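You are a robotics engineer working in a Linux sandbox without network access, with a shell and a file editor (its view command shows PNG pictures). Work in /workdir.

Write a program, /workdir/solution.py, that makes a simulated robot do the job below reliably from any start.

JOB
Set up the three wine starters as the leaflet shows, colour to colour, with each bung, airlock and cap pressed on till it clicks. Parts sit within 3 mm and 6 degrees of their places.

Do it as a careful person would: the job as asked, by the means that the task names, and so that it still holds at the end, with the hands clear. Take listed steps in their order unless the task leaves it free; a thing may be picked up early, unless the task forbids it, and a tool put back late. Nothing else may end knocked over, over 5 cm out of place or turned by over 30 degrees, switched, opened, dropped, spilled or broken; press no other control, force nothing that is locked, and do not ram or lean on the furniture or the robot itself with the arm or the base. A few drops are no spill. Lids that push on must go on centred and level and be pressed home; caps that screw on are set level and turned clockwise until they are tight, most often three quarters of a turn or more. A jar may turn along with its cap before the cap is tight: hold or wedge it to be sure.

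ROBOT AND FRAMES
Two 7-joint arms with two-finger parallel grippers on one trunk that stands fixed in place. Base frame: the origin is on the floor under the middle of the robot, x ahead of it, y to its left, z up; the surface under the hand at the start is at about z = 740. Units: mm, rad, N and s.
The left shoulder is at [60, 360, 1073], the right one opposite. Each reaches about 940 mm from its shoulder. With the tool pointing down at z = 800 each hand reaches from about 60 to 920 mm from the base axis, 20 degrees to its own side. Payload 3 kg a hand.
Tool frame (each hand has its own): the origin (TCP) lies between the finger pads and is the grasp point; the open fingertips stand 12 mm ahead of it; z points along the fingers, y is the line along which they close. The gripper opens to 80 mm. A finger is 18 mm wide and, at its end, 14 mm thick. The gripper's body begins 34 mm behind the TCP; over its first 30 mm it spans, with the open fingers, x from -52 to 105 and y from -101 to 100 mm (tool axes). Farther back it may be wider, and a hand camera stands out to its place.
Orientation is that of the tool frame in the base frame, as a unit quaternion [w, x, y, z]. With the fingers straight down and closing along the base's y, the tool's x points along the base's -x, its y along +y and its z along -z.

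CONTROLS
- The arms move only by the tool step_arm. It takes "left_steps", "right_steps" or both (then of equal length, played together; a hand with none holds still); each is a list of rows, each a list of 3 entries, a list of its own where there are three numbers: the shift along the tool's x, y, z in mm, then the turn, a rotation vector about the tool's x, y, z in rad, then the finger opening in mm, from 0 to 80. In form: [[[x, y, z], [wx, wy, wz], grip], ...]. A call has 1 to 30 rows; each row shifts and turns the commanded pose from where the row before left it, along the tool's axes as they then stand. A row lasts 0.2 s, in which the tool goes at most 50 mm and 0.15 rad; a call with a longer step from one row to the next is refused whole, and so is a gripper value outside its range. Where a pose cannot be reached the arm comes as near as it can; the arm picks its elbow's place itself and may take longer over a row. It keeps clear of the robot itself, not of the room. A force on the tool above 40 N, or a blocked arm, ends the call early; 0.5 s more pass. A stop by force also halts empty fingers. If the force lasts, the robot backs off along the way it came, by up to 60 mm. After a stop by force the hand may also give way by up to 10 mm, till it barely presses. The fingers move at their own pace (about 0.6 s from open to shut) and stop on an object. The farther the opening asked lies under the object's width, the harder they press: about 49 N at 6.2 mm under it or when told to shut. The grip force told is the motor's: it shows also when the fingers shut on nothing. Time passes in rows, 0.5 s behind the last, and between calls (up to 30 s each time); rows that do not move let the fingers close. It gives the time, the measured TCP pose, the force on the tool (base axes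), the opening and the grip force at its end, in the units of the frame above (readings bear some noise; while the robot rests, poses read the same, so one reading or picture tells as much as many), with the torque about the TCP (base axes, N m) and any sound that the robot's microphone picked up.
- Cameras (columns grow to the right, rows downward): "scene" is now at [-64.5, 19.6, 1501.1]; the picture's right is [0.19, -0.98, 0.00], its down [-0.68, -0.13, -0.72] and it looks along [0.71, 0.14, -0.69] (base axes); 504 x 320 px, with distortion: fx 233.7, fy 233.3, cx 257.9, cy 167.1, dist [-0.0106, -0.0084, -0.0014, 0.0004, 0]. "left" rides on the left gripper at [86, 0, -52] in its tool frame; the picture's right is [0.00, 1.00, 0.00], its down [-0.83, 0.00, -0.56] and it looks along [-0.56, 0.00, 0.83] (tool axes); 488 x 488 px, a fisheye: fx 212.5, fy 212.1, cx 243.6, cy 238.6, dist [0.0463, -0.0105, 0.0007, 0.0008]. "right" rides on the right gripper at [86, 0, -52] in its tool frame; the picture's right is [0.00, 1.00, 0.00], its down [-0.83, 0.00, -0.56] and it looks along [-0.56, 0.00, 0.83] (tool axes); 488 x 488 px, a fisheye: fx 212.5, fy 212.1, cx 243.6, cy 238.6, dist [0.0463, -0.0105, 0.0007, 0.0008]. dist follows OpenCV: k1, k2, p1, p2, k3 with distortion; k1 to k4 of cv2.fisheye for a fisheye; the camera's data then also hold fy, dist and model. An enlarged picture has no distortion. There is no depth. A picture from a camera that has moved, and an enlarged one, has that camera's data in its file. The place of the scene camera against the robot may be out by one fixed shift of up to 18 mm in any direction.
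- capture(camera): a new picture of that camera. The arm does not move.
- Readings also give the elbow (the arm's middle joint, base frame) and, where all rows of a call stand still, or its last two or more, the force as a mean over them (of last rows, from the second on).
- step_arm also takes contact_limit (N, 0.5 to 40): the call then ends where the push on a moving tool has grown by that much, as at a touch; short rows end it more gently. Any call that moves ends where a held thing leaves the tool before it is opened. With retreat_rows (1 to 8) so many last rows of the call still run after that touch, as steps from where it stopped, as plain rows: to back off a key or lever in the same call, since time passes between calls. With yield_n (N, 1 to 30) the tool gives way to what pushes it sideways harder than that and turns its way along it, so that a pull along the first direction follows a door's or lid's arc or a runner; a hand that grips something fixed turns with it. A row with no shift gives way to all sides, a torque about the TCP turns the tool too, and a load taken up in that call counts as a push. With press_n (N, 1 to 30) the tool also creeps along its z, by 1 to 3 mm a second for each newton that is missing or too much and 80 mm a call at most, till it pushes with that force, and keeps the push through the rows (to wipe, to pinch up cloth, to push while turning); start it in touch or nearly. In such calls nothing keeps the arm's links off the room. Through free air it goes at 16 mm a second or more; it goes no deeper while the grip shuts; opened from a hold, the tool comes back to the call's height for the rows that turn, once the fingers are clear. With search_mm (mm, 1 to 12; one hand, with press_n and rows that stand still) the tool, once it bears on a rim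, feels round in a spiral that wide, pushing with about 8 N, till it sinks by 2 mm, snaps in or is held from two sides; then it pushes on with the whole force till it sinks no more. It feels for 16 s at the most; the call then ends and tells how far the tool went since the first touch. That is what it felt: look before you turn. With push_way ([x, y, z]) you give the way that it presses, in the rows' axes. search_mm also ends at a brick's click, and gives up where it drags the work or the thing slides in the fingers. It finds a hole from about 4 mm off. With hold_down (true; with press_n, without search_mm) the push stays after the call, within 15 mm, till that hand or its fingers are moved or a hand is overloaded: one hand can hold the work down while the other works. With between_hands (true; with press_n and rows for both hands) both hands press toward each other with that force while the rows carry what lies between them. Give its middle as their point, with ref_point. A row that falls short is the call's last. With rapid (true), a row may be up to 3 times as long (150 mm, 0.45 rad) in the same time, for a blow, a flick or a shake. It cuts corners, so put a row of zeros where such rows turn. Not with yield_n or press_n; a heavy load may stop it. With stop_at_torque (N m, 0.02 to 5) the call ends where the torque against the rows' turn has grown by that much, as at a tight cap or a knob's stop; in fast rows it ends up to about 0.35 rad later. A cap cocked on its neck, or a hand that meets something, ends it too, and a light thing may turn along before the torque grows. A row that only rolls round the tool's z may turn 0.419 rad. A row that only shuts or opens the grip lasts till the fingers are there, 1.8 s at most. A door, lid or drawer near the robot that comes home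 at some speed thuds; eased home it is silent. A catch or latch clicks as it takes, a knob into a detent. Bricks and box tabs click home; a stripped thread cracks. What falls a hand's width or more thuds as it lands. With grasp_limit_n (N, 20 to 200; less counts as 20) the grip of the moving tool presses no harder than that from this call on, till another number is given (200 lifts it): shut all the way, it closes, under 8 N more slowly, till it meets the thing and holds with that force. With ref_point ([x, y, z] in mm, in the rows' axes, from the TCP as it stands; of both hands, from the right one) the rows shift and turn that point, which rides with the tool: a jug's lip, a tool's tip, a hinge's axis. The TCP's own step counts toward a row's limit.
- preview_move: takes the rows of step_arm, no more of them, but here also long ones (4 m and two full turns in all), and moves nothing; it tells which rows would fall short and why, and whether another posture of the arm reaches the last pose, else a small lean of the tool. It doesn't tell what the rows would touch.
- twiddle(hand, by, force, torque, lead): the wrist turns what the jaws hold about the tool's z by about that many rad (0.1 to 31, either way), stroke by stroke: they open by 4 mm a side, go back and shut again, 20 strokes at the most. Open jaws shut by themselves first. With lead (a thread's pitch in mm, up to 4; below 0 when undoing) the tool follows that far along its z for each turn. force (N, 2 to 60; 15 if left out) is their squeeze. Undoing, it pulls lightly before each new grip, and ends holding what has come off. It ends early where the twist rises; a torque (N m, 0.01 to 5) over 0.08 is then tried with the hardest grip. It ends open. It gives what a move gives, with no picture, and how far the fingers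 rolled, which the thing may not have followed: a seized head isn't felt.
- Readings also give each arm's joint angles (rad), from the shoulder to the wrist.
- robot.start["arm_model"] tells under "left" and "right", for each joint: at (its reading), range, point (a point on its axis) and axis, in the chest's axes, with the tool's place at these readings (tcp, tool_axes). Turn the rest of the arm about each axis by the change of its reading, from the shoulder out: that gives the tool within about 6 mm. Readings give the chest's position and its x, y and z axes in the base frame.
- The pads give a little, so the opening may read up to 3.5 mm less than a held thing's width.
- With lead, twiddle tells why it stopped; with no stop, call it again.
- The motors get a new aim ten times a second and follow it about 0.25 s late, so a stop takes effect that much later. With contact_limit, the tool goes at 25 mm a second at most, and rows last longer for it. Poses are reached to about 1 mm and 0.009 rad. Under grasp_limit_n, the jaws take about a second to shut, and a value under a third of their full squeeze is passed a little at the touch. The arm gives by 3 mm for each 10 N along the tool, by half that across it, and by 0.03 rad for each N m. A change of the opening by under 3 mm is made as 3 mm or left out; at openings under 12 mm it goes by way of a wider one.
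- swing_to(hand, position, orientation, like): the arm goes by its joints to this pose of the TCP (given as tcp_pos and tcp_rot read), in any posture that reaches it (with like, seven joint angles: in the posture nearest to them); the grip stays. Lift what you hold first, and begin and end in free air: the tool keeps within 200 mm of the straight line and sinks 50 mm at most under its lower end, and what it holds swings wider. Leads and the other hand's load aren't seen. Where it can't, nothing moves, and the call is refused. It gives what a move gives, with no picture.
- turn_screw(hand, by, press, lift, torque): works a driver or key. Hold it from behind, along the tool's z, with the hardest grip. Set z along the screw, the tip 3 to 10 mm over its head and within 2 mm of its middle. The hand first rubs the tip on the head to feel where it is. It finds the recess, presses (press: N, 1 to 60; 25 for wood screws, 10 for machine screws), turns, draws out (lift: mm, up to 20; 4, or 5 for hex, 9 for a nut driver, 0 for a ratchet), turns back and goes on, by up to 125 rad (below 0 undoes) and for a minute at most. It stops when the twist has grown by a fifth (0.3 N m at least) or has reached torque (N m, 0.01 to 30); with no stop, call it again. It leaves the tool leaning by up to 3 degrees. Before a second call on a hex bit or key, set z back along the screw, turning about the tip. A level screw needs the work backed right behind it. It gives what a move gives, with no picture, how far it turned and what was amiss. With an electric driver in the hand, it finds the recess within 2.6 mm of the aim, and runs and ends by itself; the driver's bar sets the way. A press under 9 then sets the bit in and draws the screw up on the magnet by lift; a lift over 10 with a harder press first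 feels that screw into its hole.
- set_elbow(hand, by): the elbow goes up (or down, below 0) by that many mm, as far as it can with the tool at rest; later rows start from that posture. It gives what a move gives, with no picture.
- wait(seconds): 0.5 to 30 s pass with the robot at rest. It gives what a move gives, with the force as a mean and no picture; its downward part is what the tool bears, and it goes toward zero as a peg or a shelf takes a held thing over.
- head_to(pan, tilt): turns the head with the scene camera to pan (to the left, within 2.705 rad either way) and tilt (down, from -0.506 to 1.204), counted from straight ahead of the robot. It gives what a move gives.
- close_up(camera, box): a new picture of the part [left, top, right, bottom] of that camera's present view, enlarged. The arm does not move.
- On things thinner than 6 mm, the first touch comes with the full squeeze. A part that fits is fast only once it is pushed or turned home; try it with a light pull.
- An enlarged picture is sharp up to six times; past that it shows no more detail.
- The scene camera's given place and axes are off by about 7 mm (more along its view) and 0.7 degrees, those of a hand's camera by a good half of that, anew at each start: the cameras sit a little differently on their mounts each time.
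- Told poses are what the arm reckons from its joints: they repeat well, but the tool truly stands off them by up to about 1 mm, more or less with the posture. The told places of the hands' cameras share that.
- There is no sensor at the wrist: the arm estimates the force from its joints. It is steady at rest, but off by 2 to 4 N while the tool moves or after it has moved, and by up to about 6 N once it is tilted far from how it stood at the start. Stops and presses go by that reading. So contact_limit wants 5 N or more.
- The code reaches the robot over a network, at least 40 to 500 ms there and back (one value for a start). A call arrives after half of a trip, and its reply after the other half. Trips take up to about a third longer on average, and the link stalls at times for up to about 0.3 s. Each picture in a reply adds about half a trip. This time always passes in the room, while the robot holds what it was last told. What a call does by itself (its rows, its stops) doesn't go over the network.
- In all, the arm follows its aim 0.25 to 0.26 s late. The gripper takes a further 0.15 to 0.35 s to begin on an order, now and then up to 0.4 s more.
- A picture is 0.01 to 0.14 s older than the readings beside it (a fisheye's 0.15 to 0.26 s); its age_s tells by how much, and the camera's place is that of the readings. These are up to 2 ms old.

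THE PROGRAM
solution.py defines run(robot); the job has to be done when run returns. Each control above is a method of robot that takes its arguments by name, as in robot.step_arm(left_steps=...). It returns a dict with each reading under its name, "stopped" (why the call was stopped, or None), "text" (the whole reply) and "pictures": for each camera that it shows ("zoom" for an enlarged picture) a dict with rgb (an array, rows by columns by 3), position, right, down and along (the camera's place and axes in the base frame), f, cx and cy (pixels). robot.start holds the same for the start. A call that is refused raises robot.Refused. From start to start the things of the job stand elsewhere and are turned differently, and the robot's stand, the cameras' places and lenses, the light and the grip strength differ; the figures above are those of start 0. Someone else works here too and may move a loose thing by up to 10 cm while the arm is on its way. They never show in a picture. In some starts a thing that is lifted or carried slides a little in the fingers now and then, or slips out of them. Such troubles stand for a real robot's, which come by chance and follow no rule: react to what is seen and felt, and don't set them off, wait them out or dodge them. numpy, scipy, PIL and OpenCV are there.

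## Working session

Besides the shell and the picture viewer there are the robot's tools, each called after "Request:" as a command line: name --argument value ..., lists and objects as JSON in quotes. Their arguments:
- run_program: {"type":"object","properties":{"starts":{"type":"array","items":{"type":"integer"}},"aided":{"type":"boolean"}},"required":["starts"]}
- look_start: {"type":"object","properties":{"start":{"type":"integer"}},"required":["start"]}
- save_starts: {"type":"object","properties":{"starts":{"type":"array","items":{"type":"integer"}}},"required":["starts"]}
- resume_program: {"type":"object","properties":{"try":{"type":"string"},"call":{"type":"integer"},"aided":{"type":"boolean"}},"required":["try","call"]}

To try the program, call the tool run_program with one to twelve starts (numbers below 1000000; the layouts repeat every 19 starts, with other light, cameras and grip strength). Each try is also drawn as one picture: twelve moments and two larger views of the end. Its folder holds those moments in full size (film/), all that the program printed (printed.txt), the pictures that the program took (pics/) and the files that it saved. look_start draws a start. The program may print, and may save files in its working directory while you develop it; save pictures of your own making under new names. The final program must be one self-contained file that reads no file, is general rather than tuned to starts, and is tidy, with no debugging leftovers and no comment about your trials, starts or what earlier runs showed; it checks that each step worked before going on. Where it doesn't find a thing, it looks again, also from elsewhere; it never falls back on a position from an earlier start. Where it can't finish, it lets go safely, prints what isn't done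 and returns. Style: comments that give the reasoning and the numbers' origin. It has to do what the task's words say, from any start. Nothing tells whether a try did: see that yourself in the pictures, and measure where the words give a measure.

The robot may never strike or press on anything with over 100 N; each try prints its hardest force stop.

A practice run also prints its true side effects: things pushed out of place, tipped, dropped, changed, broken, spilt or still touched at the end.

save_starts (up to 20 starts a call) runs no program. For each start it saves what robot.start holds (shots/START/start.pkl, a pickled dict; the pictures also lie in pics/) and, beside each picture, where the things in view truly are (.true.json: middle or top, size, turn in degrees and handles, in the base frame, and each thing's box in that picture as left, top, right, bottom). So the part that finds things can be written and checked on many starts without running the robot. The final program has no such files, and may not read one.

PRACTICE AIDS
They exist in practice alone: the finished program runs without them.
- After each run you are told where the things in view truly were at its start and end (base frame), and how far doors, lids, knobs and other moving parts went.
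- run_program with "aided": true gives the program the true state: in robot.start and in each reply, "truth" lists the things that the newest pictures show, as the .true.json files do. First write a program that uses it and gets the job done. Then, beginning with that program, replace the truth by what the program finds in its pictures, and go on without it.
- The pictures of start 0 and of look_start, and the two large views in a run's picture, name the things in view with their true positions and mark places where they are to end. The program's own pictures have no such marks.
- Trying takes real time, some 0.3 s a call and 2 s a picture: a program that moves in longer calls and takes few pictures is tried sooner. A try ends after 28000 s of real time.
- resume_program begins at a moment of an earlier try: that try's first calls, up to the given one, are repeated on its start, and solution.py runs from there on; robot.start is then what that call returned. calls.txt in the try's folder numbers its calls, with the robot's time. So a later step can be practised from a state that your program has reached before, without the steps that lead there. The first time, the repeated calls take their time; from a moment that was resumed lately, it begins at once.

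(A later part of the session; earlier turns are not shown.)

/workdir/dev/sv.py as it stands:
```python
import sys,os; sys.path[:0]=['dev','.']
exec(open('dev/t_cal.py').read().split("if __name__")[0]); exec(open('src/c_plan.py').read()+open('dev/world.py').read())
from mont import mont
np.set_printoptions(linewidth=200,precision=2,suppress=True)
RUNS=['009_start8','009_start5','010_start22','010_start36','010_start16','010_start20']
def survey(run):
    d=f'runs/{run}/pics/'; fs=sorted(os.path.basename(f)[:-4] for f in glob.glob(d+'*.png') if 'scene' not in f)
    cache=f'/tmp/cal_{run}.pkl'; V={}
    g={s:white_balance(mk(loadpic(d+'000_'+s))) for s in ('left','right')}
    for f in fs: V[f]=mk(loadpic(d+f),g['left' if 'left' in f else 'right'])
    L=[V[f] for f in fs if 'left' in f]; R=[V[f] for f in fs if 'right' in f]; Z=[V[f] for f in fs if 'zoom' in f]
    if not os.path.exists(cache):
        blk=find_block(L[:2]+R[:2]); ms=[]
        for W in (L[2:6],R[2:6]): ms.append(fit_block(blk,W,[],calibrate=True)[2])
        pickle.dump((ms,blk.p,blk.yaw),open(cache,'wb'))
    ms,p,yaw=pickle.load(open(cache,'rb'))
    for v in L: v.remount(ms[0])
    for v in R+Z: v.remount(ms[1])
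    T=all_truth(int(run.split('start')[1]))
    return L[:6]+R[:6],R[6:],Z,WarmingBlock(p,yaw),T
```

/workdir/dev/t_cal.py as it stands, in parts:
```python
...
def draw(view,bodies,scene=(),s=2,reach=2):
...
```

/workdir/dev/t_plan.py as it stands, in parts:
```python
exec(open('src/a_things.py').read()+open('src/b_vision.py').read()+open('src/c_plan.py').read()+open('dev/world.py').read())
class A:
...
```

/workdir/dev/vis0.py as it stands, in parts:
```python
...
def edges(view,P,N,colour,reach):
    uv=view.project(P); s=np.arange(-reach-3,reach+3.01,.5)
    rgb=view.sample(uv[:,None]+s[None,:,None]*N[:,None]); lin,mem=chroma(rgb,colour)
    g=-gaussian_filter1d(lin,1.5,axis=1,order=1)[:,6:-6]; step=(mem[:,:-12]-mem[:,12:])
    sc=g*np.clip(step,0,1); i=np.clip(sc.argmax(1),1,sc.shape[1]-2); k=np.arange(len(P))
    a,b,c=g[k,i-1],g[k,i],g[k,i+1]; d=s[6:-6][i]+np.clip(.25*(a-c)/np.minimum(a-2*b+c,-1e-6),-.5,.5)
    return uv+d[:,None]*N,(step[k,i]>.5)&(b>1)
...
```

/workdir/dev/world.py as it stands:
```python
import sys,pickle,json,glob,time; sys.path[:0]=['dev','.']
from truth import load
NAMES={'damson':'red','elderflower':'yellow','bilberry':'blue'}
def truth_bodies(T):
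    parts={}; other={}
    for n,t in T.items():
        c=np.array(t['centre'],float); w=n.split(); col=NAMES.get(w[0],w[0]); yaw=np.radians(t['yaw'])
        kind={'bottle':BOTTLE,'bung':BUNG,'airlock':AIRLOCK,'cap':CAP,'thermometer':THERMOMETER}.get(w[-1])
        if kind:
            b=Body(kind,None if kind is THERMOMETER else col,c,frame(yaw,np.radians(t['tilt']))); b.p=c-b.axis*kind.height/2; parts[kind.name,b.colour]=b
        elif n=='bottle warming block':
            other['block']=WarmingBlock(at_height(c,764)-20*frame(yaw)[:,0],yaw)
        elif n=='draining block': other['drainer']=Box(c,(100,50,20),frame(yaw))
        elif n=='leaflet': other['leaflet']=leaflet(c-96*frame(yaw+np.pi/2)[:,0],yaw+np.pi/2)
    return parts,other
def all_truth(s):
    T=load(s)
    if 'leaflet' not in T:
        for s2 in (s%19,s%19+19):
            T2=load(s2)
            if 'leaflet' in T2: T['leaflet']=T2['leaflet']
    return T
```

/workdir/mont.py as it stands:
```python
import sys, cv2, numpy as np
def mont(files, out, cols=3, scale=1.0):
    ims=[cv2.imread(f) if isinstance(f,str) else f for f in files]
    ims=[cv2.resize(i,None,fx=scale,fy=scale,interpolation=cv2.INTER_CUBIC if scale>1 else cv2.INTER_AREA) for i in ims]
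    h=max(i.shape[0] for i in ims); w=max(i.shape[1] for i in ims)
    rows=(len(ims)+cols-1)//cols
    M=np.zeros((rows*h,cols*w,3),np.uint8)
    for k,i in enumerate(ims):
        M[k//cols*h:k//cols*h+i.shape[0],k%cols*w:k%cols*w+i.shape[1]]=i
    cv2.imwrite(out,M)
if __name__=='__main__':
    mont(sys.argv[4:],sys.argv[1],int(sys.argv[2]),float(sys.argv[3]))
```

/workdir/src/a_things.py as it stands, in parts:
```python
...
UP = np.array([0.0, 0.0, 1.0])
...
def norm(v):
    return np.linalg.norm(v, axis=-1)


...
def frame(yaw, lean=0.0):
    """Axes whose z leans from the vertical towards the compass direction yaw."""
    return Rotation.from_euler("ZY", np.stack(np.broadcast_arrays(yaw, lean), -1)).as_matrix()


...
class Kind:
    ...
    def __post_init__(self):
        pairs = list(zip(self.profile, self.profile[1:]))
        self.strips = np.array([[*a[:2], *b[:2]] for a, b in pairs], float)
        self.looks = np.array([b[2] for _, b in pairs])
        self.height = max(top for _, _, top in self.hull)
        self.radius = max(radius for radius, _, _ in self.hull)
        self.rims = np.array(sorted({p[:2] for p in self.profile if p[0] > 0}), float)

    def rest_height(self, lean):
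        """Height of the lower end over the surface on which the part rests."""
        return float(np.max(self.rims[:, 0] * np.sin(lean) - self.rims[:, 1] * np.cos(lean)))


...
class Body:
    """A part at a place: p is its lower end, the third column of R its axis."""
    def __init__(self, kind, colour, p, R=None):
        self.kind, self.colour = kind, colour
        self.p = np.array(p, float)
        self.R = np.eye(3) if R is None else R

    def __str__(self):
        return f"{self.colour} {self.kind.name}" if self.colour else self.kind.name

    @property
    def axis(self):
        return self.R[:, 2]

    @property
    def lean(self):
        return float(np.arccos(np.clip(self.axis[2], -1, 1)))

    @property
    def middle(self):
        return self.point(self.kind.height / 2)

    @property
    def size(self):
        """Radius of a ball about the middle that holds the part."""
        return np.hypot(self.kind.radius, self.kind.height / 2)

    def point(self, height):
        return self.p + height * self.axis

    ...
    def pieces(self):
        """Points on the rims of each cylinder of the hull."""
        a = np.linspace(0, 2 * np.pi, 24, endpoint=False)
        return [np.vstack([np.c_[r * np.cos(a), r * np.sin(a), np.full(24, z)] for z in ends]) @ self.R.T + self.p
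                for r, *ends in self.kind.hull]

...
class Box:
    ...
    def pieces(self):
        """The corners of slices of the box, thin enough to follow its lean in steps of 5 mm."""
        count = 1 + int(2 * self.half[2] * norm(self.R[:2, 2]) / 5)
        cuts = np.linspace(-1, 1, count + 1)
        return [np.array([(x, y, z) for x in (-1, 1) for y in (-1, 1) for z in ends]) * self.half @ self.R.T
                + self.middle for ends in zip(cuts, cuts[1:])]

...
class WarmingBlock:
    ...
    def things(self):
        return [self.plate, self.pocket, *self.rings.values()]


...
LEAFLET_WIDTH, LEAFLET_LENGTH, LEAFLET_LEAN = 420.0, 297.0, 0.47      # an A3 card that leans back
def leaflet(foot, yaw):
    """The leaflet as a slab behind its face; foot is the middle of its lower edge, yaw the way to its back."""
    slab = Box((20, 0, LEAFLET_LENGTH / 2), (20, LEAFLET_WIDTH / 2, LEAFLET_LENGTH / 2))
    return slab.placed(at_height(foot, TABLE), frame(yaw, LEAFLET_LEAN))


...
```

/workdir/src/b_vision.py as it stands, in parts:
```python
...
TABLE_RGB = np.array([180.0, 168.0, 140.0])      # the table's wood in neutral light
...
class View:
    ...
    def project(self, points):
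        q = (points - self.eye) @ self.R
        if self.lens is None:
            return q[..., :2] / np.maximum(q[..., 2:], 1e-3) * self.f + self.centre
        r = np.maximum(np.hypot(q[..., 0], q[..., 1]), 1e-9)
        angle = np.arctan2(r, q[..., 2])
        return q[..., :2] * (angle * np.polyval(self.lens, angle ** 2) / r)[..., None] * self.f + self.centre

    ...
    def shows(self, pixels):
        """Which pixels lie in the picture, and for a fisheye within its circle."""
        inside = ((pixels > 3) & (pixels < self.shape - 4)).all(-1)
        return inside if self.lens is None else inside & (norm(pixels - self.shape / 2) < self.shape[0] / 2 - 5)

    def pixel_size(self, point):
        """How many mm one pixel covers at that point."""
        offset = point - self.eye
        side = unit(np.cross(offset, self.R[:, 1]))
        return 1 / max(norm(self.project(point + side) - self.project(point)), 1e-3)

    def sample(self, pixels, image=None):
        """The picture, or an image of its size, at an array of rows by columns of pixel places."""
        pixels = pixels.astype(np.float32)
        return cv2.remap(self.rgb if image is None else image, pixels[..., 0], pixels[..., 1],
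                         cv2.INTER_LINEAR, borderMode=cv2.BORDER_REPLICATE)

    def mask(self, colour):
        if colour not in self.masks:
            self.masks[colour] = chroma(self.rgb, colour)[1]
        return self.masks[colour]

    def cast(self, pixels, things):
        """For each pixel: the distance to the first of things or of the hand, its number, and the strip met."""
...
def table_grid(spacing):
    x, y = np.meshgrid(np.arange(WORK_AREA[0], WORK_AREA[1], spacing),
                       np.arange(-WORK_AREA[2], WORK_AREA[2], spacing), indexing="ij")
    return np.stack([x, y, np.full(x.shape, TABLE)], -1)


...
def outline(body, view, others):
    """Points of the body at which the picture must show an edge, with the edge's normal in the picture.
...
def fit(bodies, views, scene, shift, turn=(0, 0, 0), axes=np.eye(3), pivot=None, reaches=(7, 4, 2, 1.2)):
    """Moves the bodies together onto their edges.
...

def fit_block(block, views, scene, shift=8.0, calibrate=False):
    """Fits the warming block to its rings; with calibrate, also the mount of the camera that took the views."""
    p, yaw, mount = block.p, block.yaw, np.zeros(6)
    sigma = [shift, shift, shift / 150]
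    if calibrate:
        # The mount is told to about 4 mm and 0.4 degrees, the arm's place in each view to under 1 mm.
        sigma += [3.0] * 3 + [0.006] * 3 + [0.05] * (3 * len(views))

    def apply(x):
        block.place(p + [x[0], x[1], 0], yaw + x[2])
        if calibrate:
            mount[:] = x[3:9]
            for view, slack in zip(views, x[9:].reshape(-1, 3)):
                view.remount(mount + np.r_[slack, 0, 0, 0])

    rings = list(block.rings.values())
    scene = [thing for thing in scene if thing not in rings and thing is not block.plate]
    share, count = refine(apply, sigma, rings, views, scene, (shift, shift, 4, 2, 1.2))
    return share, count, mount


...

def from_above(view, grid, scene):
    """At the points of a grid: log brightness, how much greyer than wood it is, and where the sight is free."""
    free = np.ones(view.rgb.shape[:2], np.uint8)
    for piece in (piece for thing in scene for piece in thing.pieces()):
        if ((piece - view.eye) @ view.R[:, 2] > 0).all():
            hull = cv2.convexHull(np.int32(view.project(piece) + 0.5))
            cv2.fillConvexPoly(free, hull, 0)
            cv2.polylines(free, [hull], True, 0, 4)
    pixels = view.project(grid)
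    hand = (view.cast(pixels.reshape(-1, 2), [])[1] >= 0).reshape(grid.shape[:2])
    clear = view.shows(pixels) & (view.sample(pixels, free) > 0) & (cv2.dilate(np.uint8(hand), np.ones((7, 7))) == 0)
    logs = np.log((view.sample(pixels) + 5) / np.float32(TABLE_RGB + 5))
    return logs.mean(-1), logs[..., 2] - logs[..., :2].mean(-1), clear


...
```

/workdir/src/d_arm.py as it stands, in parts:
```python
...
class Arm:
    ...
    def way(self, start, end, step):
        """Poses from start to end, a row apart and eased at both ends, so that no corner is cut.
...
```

View /tmp/a.png

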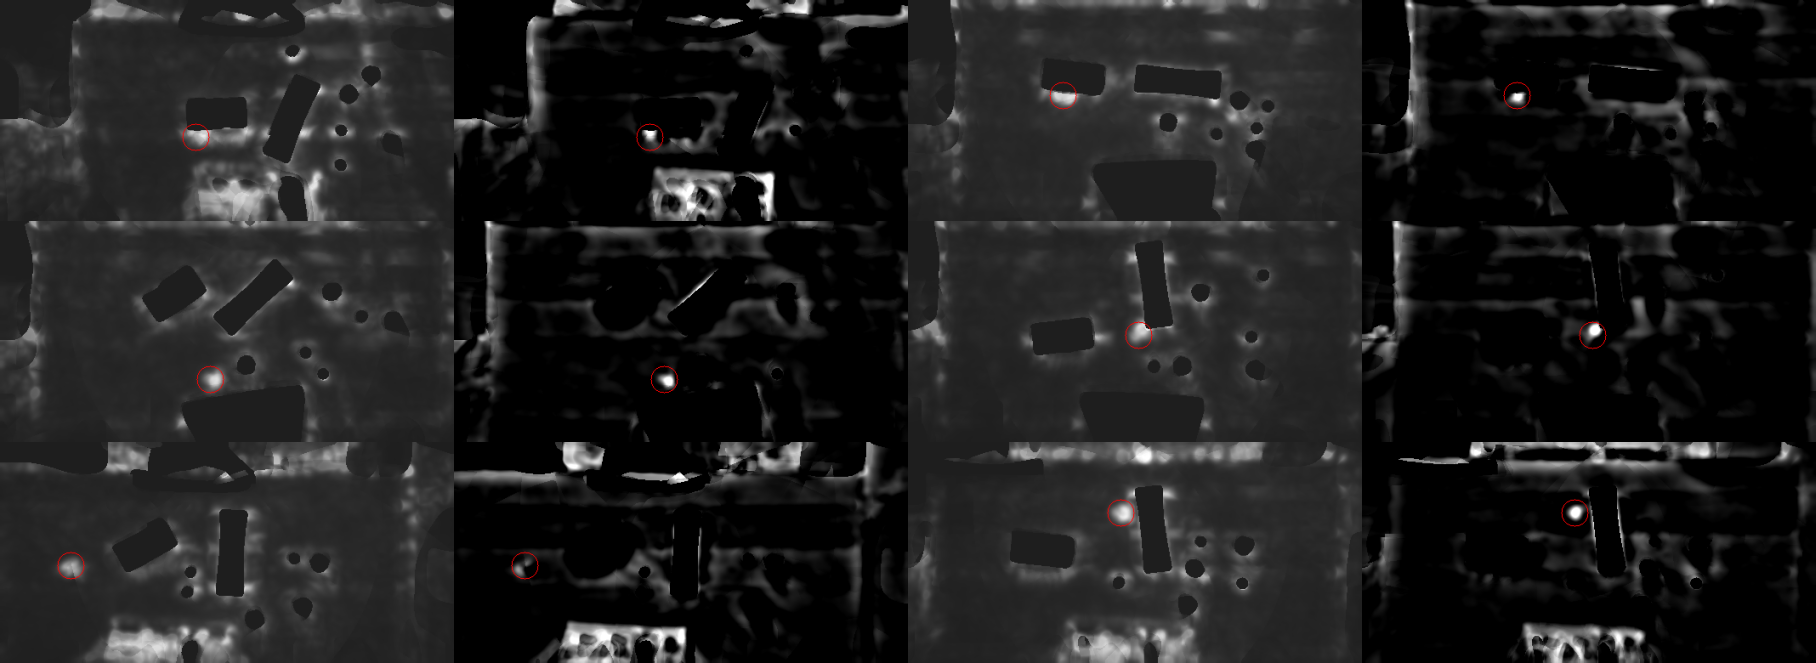

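```bash
cd /workdir; python3 - <<'E'
s=open('src/b_vision.py').read()
a=s.index('def from_above(')
s=s[:a]+'''CELL = 3.0      # mm, of the maps of the table


def blur(image, sigma):
    return cv2.GaussianBlur(np.float32(image), (0, 0), sigma)


def table_map(views, scene, height, features):
    """The mean over the views of features(logs, clear) on a level plane; near views count more.

    logs are the colours over those of the table, as logarithms; clear is 1 where nothing known is in the way.
    """
    grid, total, weight = table_grid(CELL) + height * UP, 0, 0.1
    for view in views:
        free = np.ones(view.rgb.shape[:2], np.uint8)
        for piece in (piece for thing in scene for piece in thing.pieces()):
            if ((piece - view.eye) @ view.R[:, 2] > 0).all():
                hull = cv2.convexHull(np.int32(view.project(piece) + 0.5))
                cv2.fillConvexPoly(free, hull, 0)
                cv2.polylines(free, [hull], True, 0, 5)
        pixels = view.project(grid)
        hand = np.uint8(view.cast(pixels.reshape(-1, 2), [])[1] >= 0).reshape(grid.shape[:2])
        clear = np.float32(view.shows(pixels) * view.sample(pixels, free) * (1 - cv2.dilate(hand, np.ones((7, 7)))))
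        near = clear * (300 / norm(grid - view.eye)) ** 3
        total = total + near * np.array(features(np.log((view.sample(pixels) + 5) / (TABLE_RGB + 5)), clear))
        weight = weight + near
    return total / weight


def greyness(logs):
    """0 for the table's wood, about 0.15 for white paper and less for steel, which mirrors the wood."""
    return logs[..., 2] - logs[..., :2].mean(-1)


def find_leaflet(views, scene, beyond):
    """The leaflet, from its lower edge: a line as long as it is wide, with wood in front and paper behind."""
    grey = np.float32(table_map(views, scene, 0, lambda logs, _: np.clip(greyness(logs), -0.05, 0.2)))
    grid, best = table_grid(CELL), (0.0, None)
    back, aside = np.meshgrid(np.arange(-55, 56) * CELL, np.arange(-105, 106) * CELL, indexing="ij")
    for yaw in np.radians(np.arange(-30, 31, 1.0)):
        u, v = back * np.cos(yaw) + aside * np.sin(yaw), np.abs(aside * np.cos(yaw) - back * np.sin(yaw))
        # The edge has to end where the leaflet does, unlike the table's own far edge.
        kernel = np.sign(u) * (np.abs(u) < 12) * np.where(v < LEAFLET_WIDTH / 2, 1, -1 * (v < LEAFLET_WIDTH / 2 + 90))
        step = cv2.filter2D(grey, -1, np.float32(kernel), borderType=cv2.BORDER_REPLICATE) * (grid[..., 0] > beyond)
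        step = step / (12 * LEAFLET_WIDTH / CELL ** 2)
        if step.max() > best[0]:
            best = step.max(), leaflet(grid.reshape(-1, 3)[step.argmax()], yaw)
    return best[1] if best[0] > 0.03 else None


def find_table(views, scene):
    """Which cells of the map lie at least 60 mm inside the table's edges."""
    odd = table_map(views, scene, 0, lambda logs, _: np.ptp(logs, axis=-1) > 0.14)
    wood = cv2.morphologyEx(np.uint8(blur(odd, 2) < 0.4), cv2.MORPH_CLOSE, np.ones((15, 15)))
    wood = cv2.erode(wood, np.ones((41, 41)), borderValue=0)
    _, labels, stats, _ = cv2.connectedComponentsWithStats(wood)
    return labels == 1 + stats[1:, cv2.CC_STAT_AREA].argmax()


def steel_spots(views, scene, table):
    """Where the thermometer's dial may be, likeliest first.

    It is a little greyer than the wood round it, and it has edges in all directions,
    which the table's joints and the shadows of larger things have not.
    """
    def likeness(logs, clear):
        def mean(image, sigma):
            return blur(image * clear, sigma) / (blur(clear, sigma) + 1e-3)

        dx, dy = np.gradient(mean(logs.mean(-1), 0.8))
        xx, xy, yy = mean(dx * dx, 3), mean(dx * dy, 3), mean(dy * dy, 3)
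        corner = np.sqrt(np.maximum((xx + yy) / 2 - np.hypot((xx - yy) / 2, xy), 0))
        grey = mean(greyness(logs), 3) - mean(greyness(logs), 12)
        return np.minimum(corner, 0.05) + 0.6 * np.clip(grey, -0.05, 0.05)

    score, grid, spots = blur(table_map(views, scene, 16, likeness), 2) * table, table_grid(CELL), []
    for _ in range(6):
        spots.append(grid.reshape(-1, 3)[score.argmax()]); DEBUG.append(score.max())
        score[norm(grid - spots[-1]) < 45] = 0
    return spots


def edge_field(view, colour):
    """Which way the edges of a picture run, as the cosine and sine of twice the angle, fading where they are faint."""
    if colour is None:
        image, faint = np.log(view.rgb + 20), 0.015
    else:
        image, faint = view.mask(colour)[..., None], 0.05
    dy, dx = np.gradient(blur(image, 1.0).reshape(image.shape), axis=(0, 1))
    xx, xy, yy = (dx * dx).sum(-1), (dx * dy).sum(-1), (dy * dy).sum(-1)
    return np.float32(np.stack([xx - yy, 2 * xy], -1) / (xx + yy + faint ** 2)[..., None])


def edge_match(body, views, fields, scene, shifts):
    """For each shift of the body: how well the edges seen run along its outline, from 0 (by chance) to 1."""
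    total, count = np.zeros(len(shifts)), 40      # an outline that is mostly hidden should not score
    for view, field in zip(views, fields):
        points, normals = outline(body, view, scene)
        if len(points):
            points, (x, y) = points[::len(points) // 120 + 1], normals[::len(points) // 120 + 1].T
            moves = view.project(body.middle + shifts) - view.project(body.middle)
            seen = view.sample(view.project(points) + moves[:, None], field)
            total, count = total + seen[..., 0] @ (x * x - y * y) + seen[..., 1] @ (2 * x * y), count + len(points)
    return total / count


def recognise(part, spot, views, scene):
    """The part as it rests on the surface near spot, in whichever way fits best; gives (edge match, body)."""
    fields = [edge_field(view, part.colour) for view in views]
    wide = [blur(field, 1.0 / view.pixel_size(spot)) for view, field in zip(views, fields)]
    shifts = np.array([(x, y, 0) for x in range(-24, 25, 2) for y in range(-24, 25, 2)], float)
    guesses = []
    for lean in part.kind.leans:
        for yaw in np.radians(np.arange(0, 360, 10)) if np.sin(lean) > 0.1 else [0.0]:
            body = Body(part.kind, part.colour, spot + UP * part.kind.rest_height(lean), frame(yaw, lean))
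            body.p[:2] -= part.kind.bulk * body.axis[:2]
            scores = edge_match(body, views, wide, scene, shifts)
            body.p += shifts[scores.argmax()]
            guesses.append((scores.max(), body))
    found = []
    for _, body in sorted(guesses, key=lambda pair: -pair[0])[:5]:
        fit_resting(body, views, scene, reaches=(3, 2, 1.2, 1.2))
        found.append((edge_match(body, views, fields, scene, np.zeros((1, 3)))[0], body))
    return max(found, key=lambda pair: pair[0])


'''
s=s.replace('''def fit_block(block''','''def fit_resting(body, views, scene, reaches=(7, 4, 2, 1.2)):
    """Fits a part that rests on something: it may have slid and, if it lies, turned and rocked a little."""
    lying = np.sin(body.lean) > 0.1
    result = fit([body], views, scene, (5, 5, 0), (0, 0.03 * lying, 0.1 * lying), frame(body.yaw),
                 body.point(body.kind.bulk), reaches)
    body.R = frame(body.yaw, body.lean)
    return result


def fit_block(block''')
open('src/b_vision.py','w').write(s)
s=open('src/a_things.py').read()
s=s.replace('''        self.rims = ''','''        self.bulk = np.mean(max(self.hull)[1:])      # height of the middle of its thickest piece
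        self.rims = ''')
s=s.replace('''    @property
    def middle(self):
        return self.point''','''    @property
    def yaw(self):
        """The compass direction in which it leans."""
        return float(np.arctan2(-self.R[0, 1], self.R[1, 1]) if np.sin(self.lean) < 0.1 else
                     np.arctan2(self.axis[1], self.axis[0]))

    @property
    def middle(self):
        return self.point''')
open('src/a_things.py','w').write(s)
E
cat > dev/t_s.py <<'E'
exec(open('dev/sv.py').read())
ims=[];zs=[]
for run in RUNS:
    DEBUG=[]
    V,N,Z,blk,T=survey(run); parts,o=truth_bodies(T); th=parts.pop(('thermometer',None)); c=np.array(T['dial thermometer']['centre'])
    scene=blk.things()+list(parts.values())+[o['drainer']]
    L=find_leaflet(V,scene,blk.p[0]); print(run,L.middle,np.degrees(np.arctan2(L.R[1,0],L.R[0,0])).round(1),(o['leaflet'].middle,np.degrees(np.arctan2(o['leaflet'].R[1,0],o['leaflet'].R[0,0])).round()) if 'leaflet' in o else '')
    scene.append(L); tab=find_table(V,scene); ims.append(cv2.cvtColor(np.uint8(tab*255),cv2.COLOR_GRAY2BGR)); S=steel_spots(V,scene,tab)
    print('  ',[(int(norm((s-c)[:2])),round(float(d),3)) for s,d in zip(S,DEBUG)])
    for W in (Z,Z[:1],Z[1:],N):
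        t=time.time(); sc,b=recognise(th,S[0],W,scene); print('   ',round(sc,2),b.middle-c,np.degrees([b.yaw,b.lean]).round(),T['dial thermometer']['yaw'],round(time.time()-t,1))
        if W is Z: zs+=[draw(v,[b],scene,1,3) for v in Z]
    print('    false',[round(recognise(th,S[0]+d,Z,scene)[0],2) for d in ([50,0,0],[0,-55,0])])
mont(ims,'/tmp/a.png',6,.4); mont(zs,'/tmp/b.png',4,.9)
E
time python3 dev/t_s.py
```

```text
009_start8 [896.88 109.06 863.34] -4.0 
   [(14, 0.051), (455, 0.033), (385, 0.028), (127, 0.027), (518, 0.023), (688, 0.022)]
    0.42 [0.3  1.15 0.66] [177.  66.] 164.0 0.5
    0.42 [1.16 2.71 0.62] [-180.   66.] 164.0 0.3
    0.45 [0.37 1.17 0.78] [177.  67.] 164.0 0.3
    0.28 [-29.2   14.27   0.6 ] [18. 66.] 164.0 0.5
    false [np.float64(0.17), np.float64(0.19)]
009_start5 [864.07  71.48 863.34] 1.0 (array([863.09,  71.81, 863.34]), np.float64(1.0))
   [(6, 0.054), (430, 0.026), (682, 0.024), (535, 0.024), (591, 0.023), (674, 0.023)]
    0.48 [1.12 0.69 0.  ] [ -0. 180.] -89.0 0.6
    0.29 [ 19.52  15.45 -12.57] [-168.   66.] -89.0 0.3
    0.54 [0.98 0.54 0.  ] [ -0. 180.] -89.0 0.3
    0.27 [0.93 0.18 0.  ] [ -0. 180.] -89.0 0.5
    false [np.float64(0.1), np.float64(0.23)]
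010_start22 [902.26  69.84 863.34] 8.0 (array([900.19,  73.48, 863.34]), np.float64(8.0))
   [(13, 0.058), (183, 0.024), (348, 0.021), (626, 0.021), (614, 0.021), (556, 0.02)]
    0.35 [-0.03  0.58  1.27] [71. 92.] 160.0 0.5
    0.39 [0.15 0.8  1.36] [71. 93.] 160.0 0.2
    0.32 [-1.09 -0.53  1.79] [69. 94.] 160.0 0.2
    0.27 [ 6.81 12.25  1.86] [60. 94.] 160.0 0.4
    false [np.float64(0.2), np.float64(0.16)]
010_start36 [905.97  23.55 863.34] -3.0 (array([907.1 ,  26.57, 863.34]), np.float64(-3.0))
   [(18, 0.06), (276, 0.023), (724, 0.023), (198, 0.021), (393, 0.02), (724, 0.017)]
    0.36 [0.01 0.33 1.5 ] [152.  93.] 64.0 0.5
    0.44 [0.48 0.7  1.55] [153.  93.] 64.0 0.2
    0.24 [-10.76  -5.82  -6.98] [68. 64.] 64.0 0.2
    0.31 [-26.82  11.24  -6.53] [-20.  66.] 64.0 0.5
    false [np.float64(0.2), np.float64(0.09)]
010_start16 [ 941.76 -198.42  863.34] -5.0 (array([ 939.13, -199.05,  863.34]), np.float64(-5.0))
   [(24, 0.034), (935, 0.029), (985, 0.027), (621, 0.022), (1234, 0.021), (505, 0.021)]
    0.37 [0.04 0.6  1.22] [-42.  92.] 46.0 0.5
    0.48 [0.57 0.16 1.27] [-42.  92.] 46.0 0.2
    0.4 [-0.86  0.09  1.33] [-42.  93.] 46.0 0.2
    0.29 [-0.98  0.11  1.97] [-40.  95.] 46.0 0.5
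    false [np.float64(0.17), np.float64(0.03)]
010_start20 [944.88 -25.94 863.34] -4.0 
   [(5, 0.057), (204, 0.043), (235, 0.029), (182, 0.024), (171, 0.023), (211, 0.023)]
    0.39 [-1.46 -0.95  0.  ] [ -0. 180.] -89.0 0.5
    0.33 [0.36 0.91 0.  ] [ -0. 180.] -89.0 0.2
    0.45 [-1.51 -0.98  0.  ] [ -0. 180.] -89.0 0.3
    0.35 [ 8.11 -0.08  0.  ] [ -0. 180.] -89.0 0.4
    false [np.float64(0.11), np.float64(0.09)]
real	0m30.651s
user	0m43.098s
sys	0m0.338s
```

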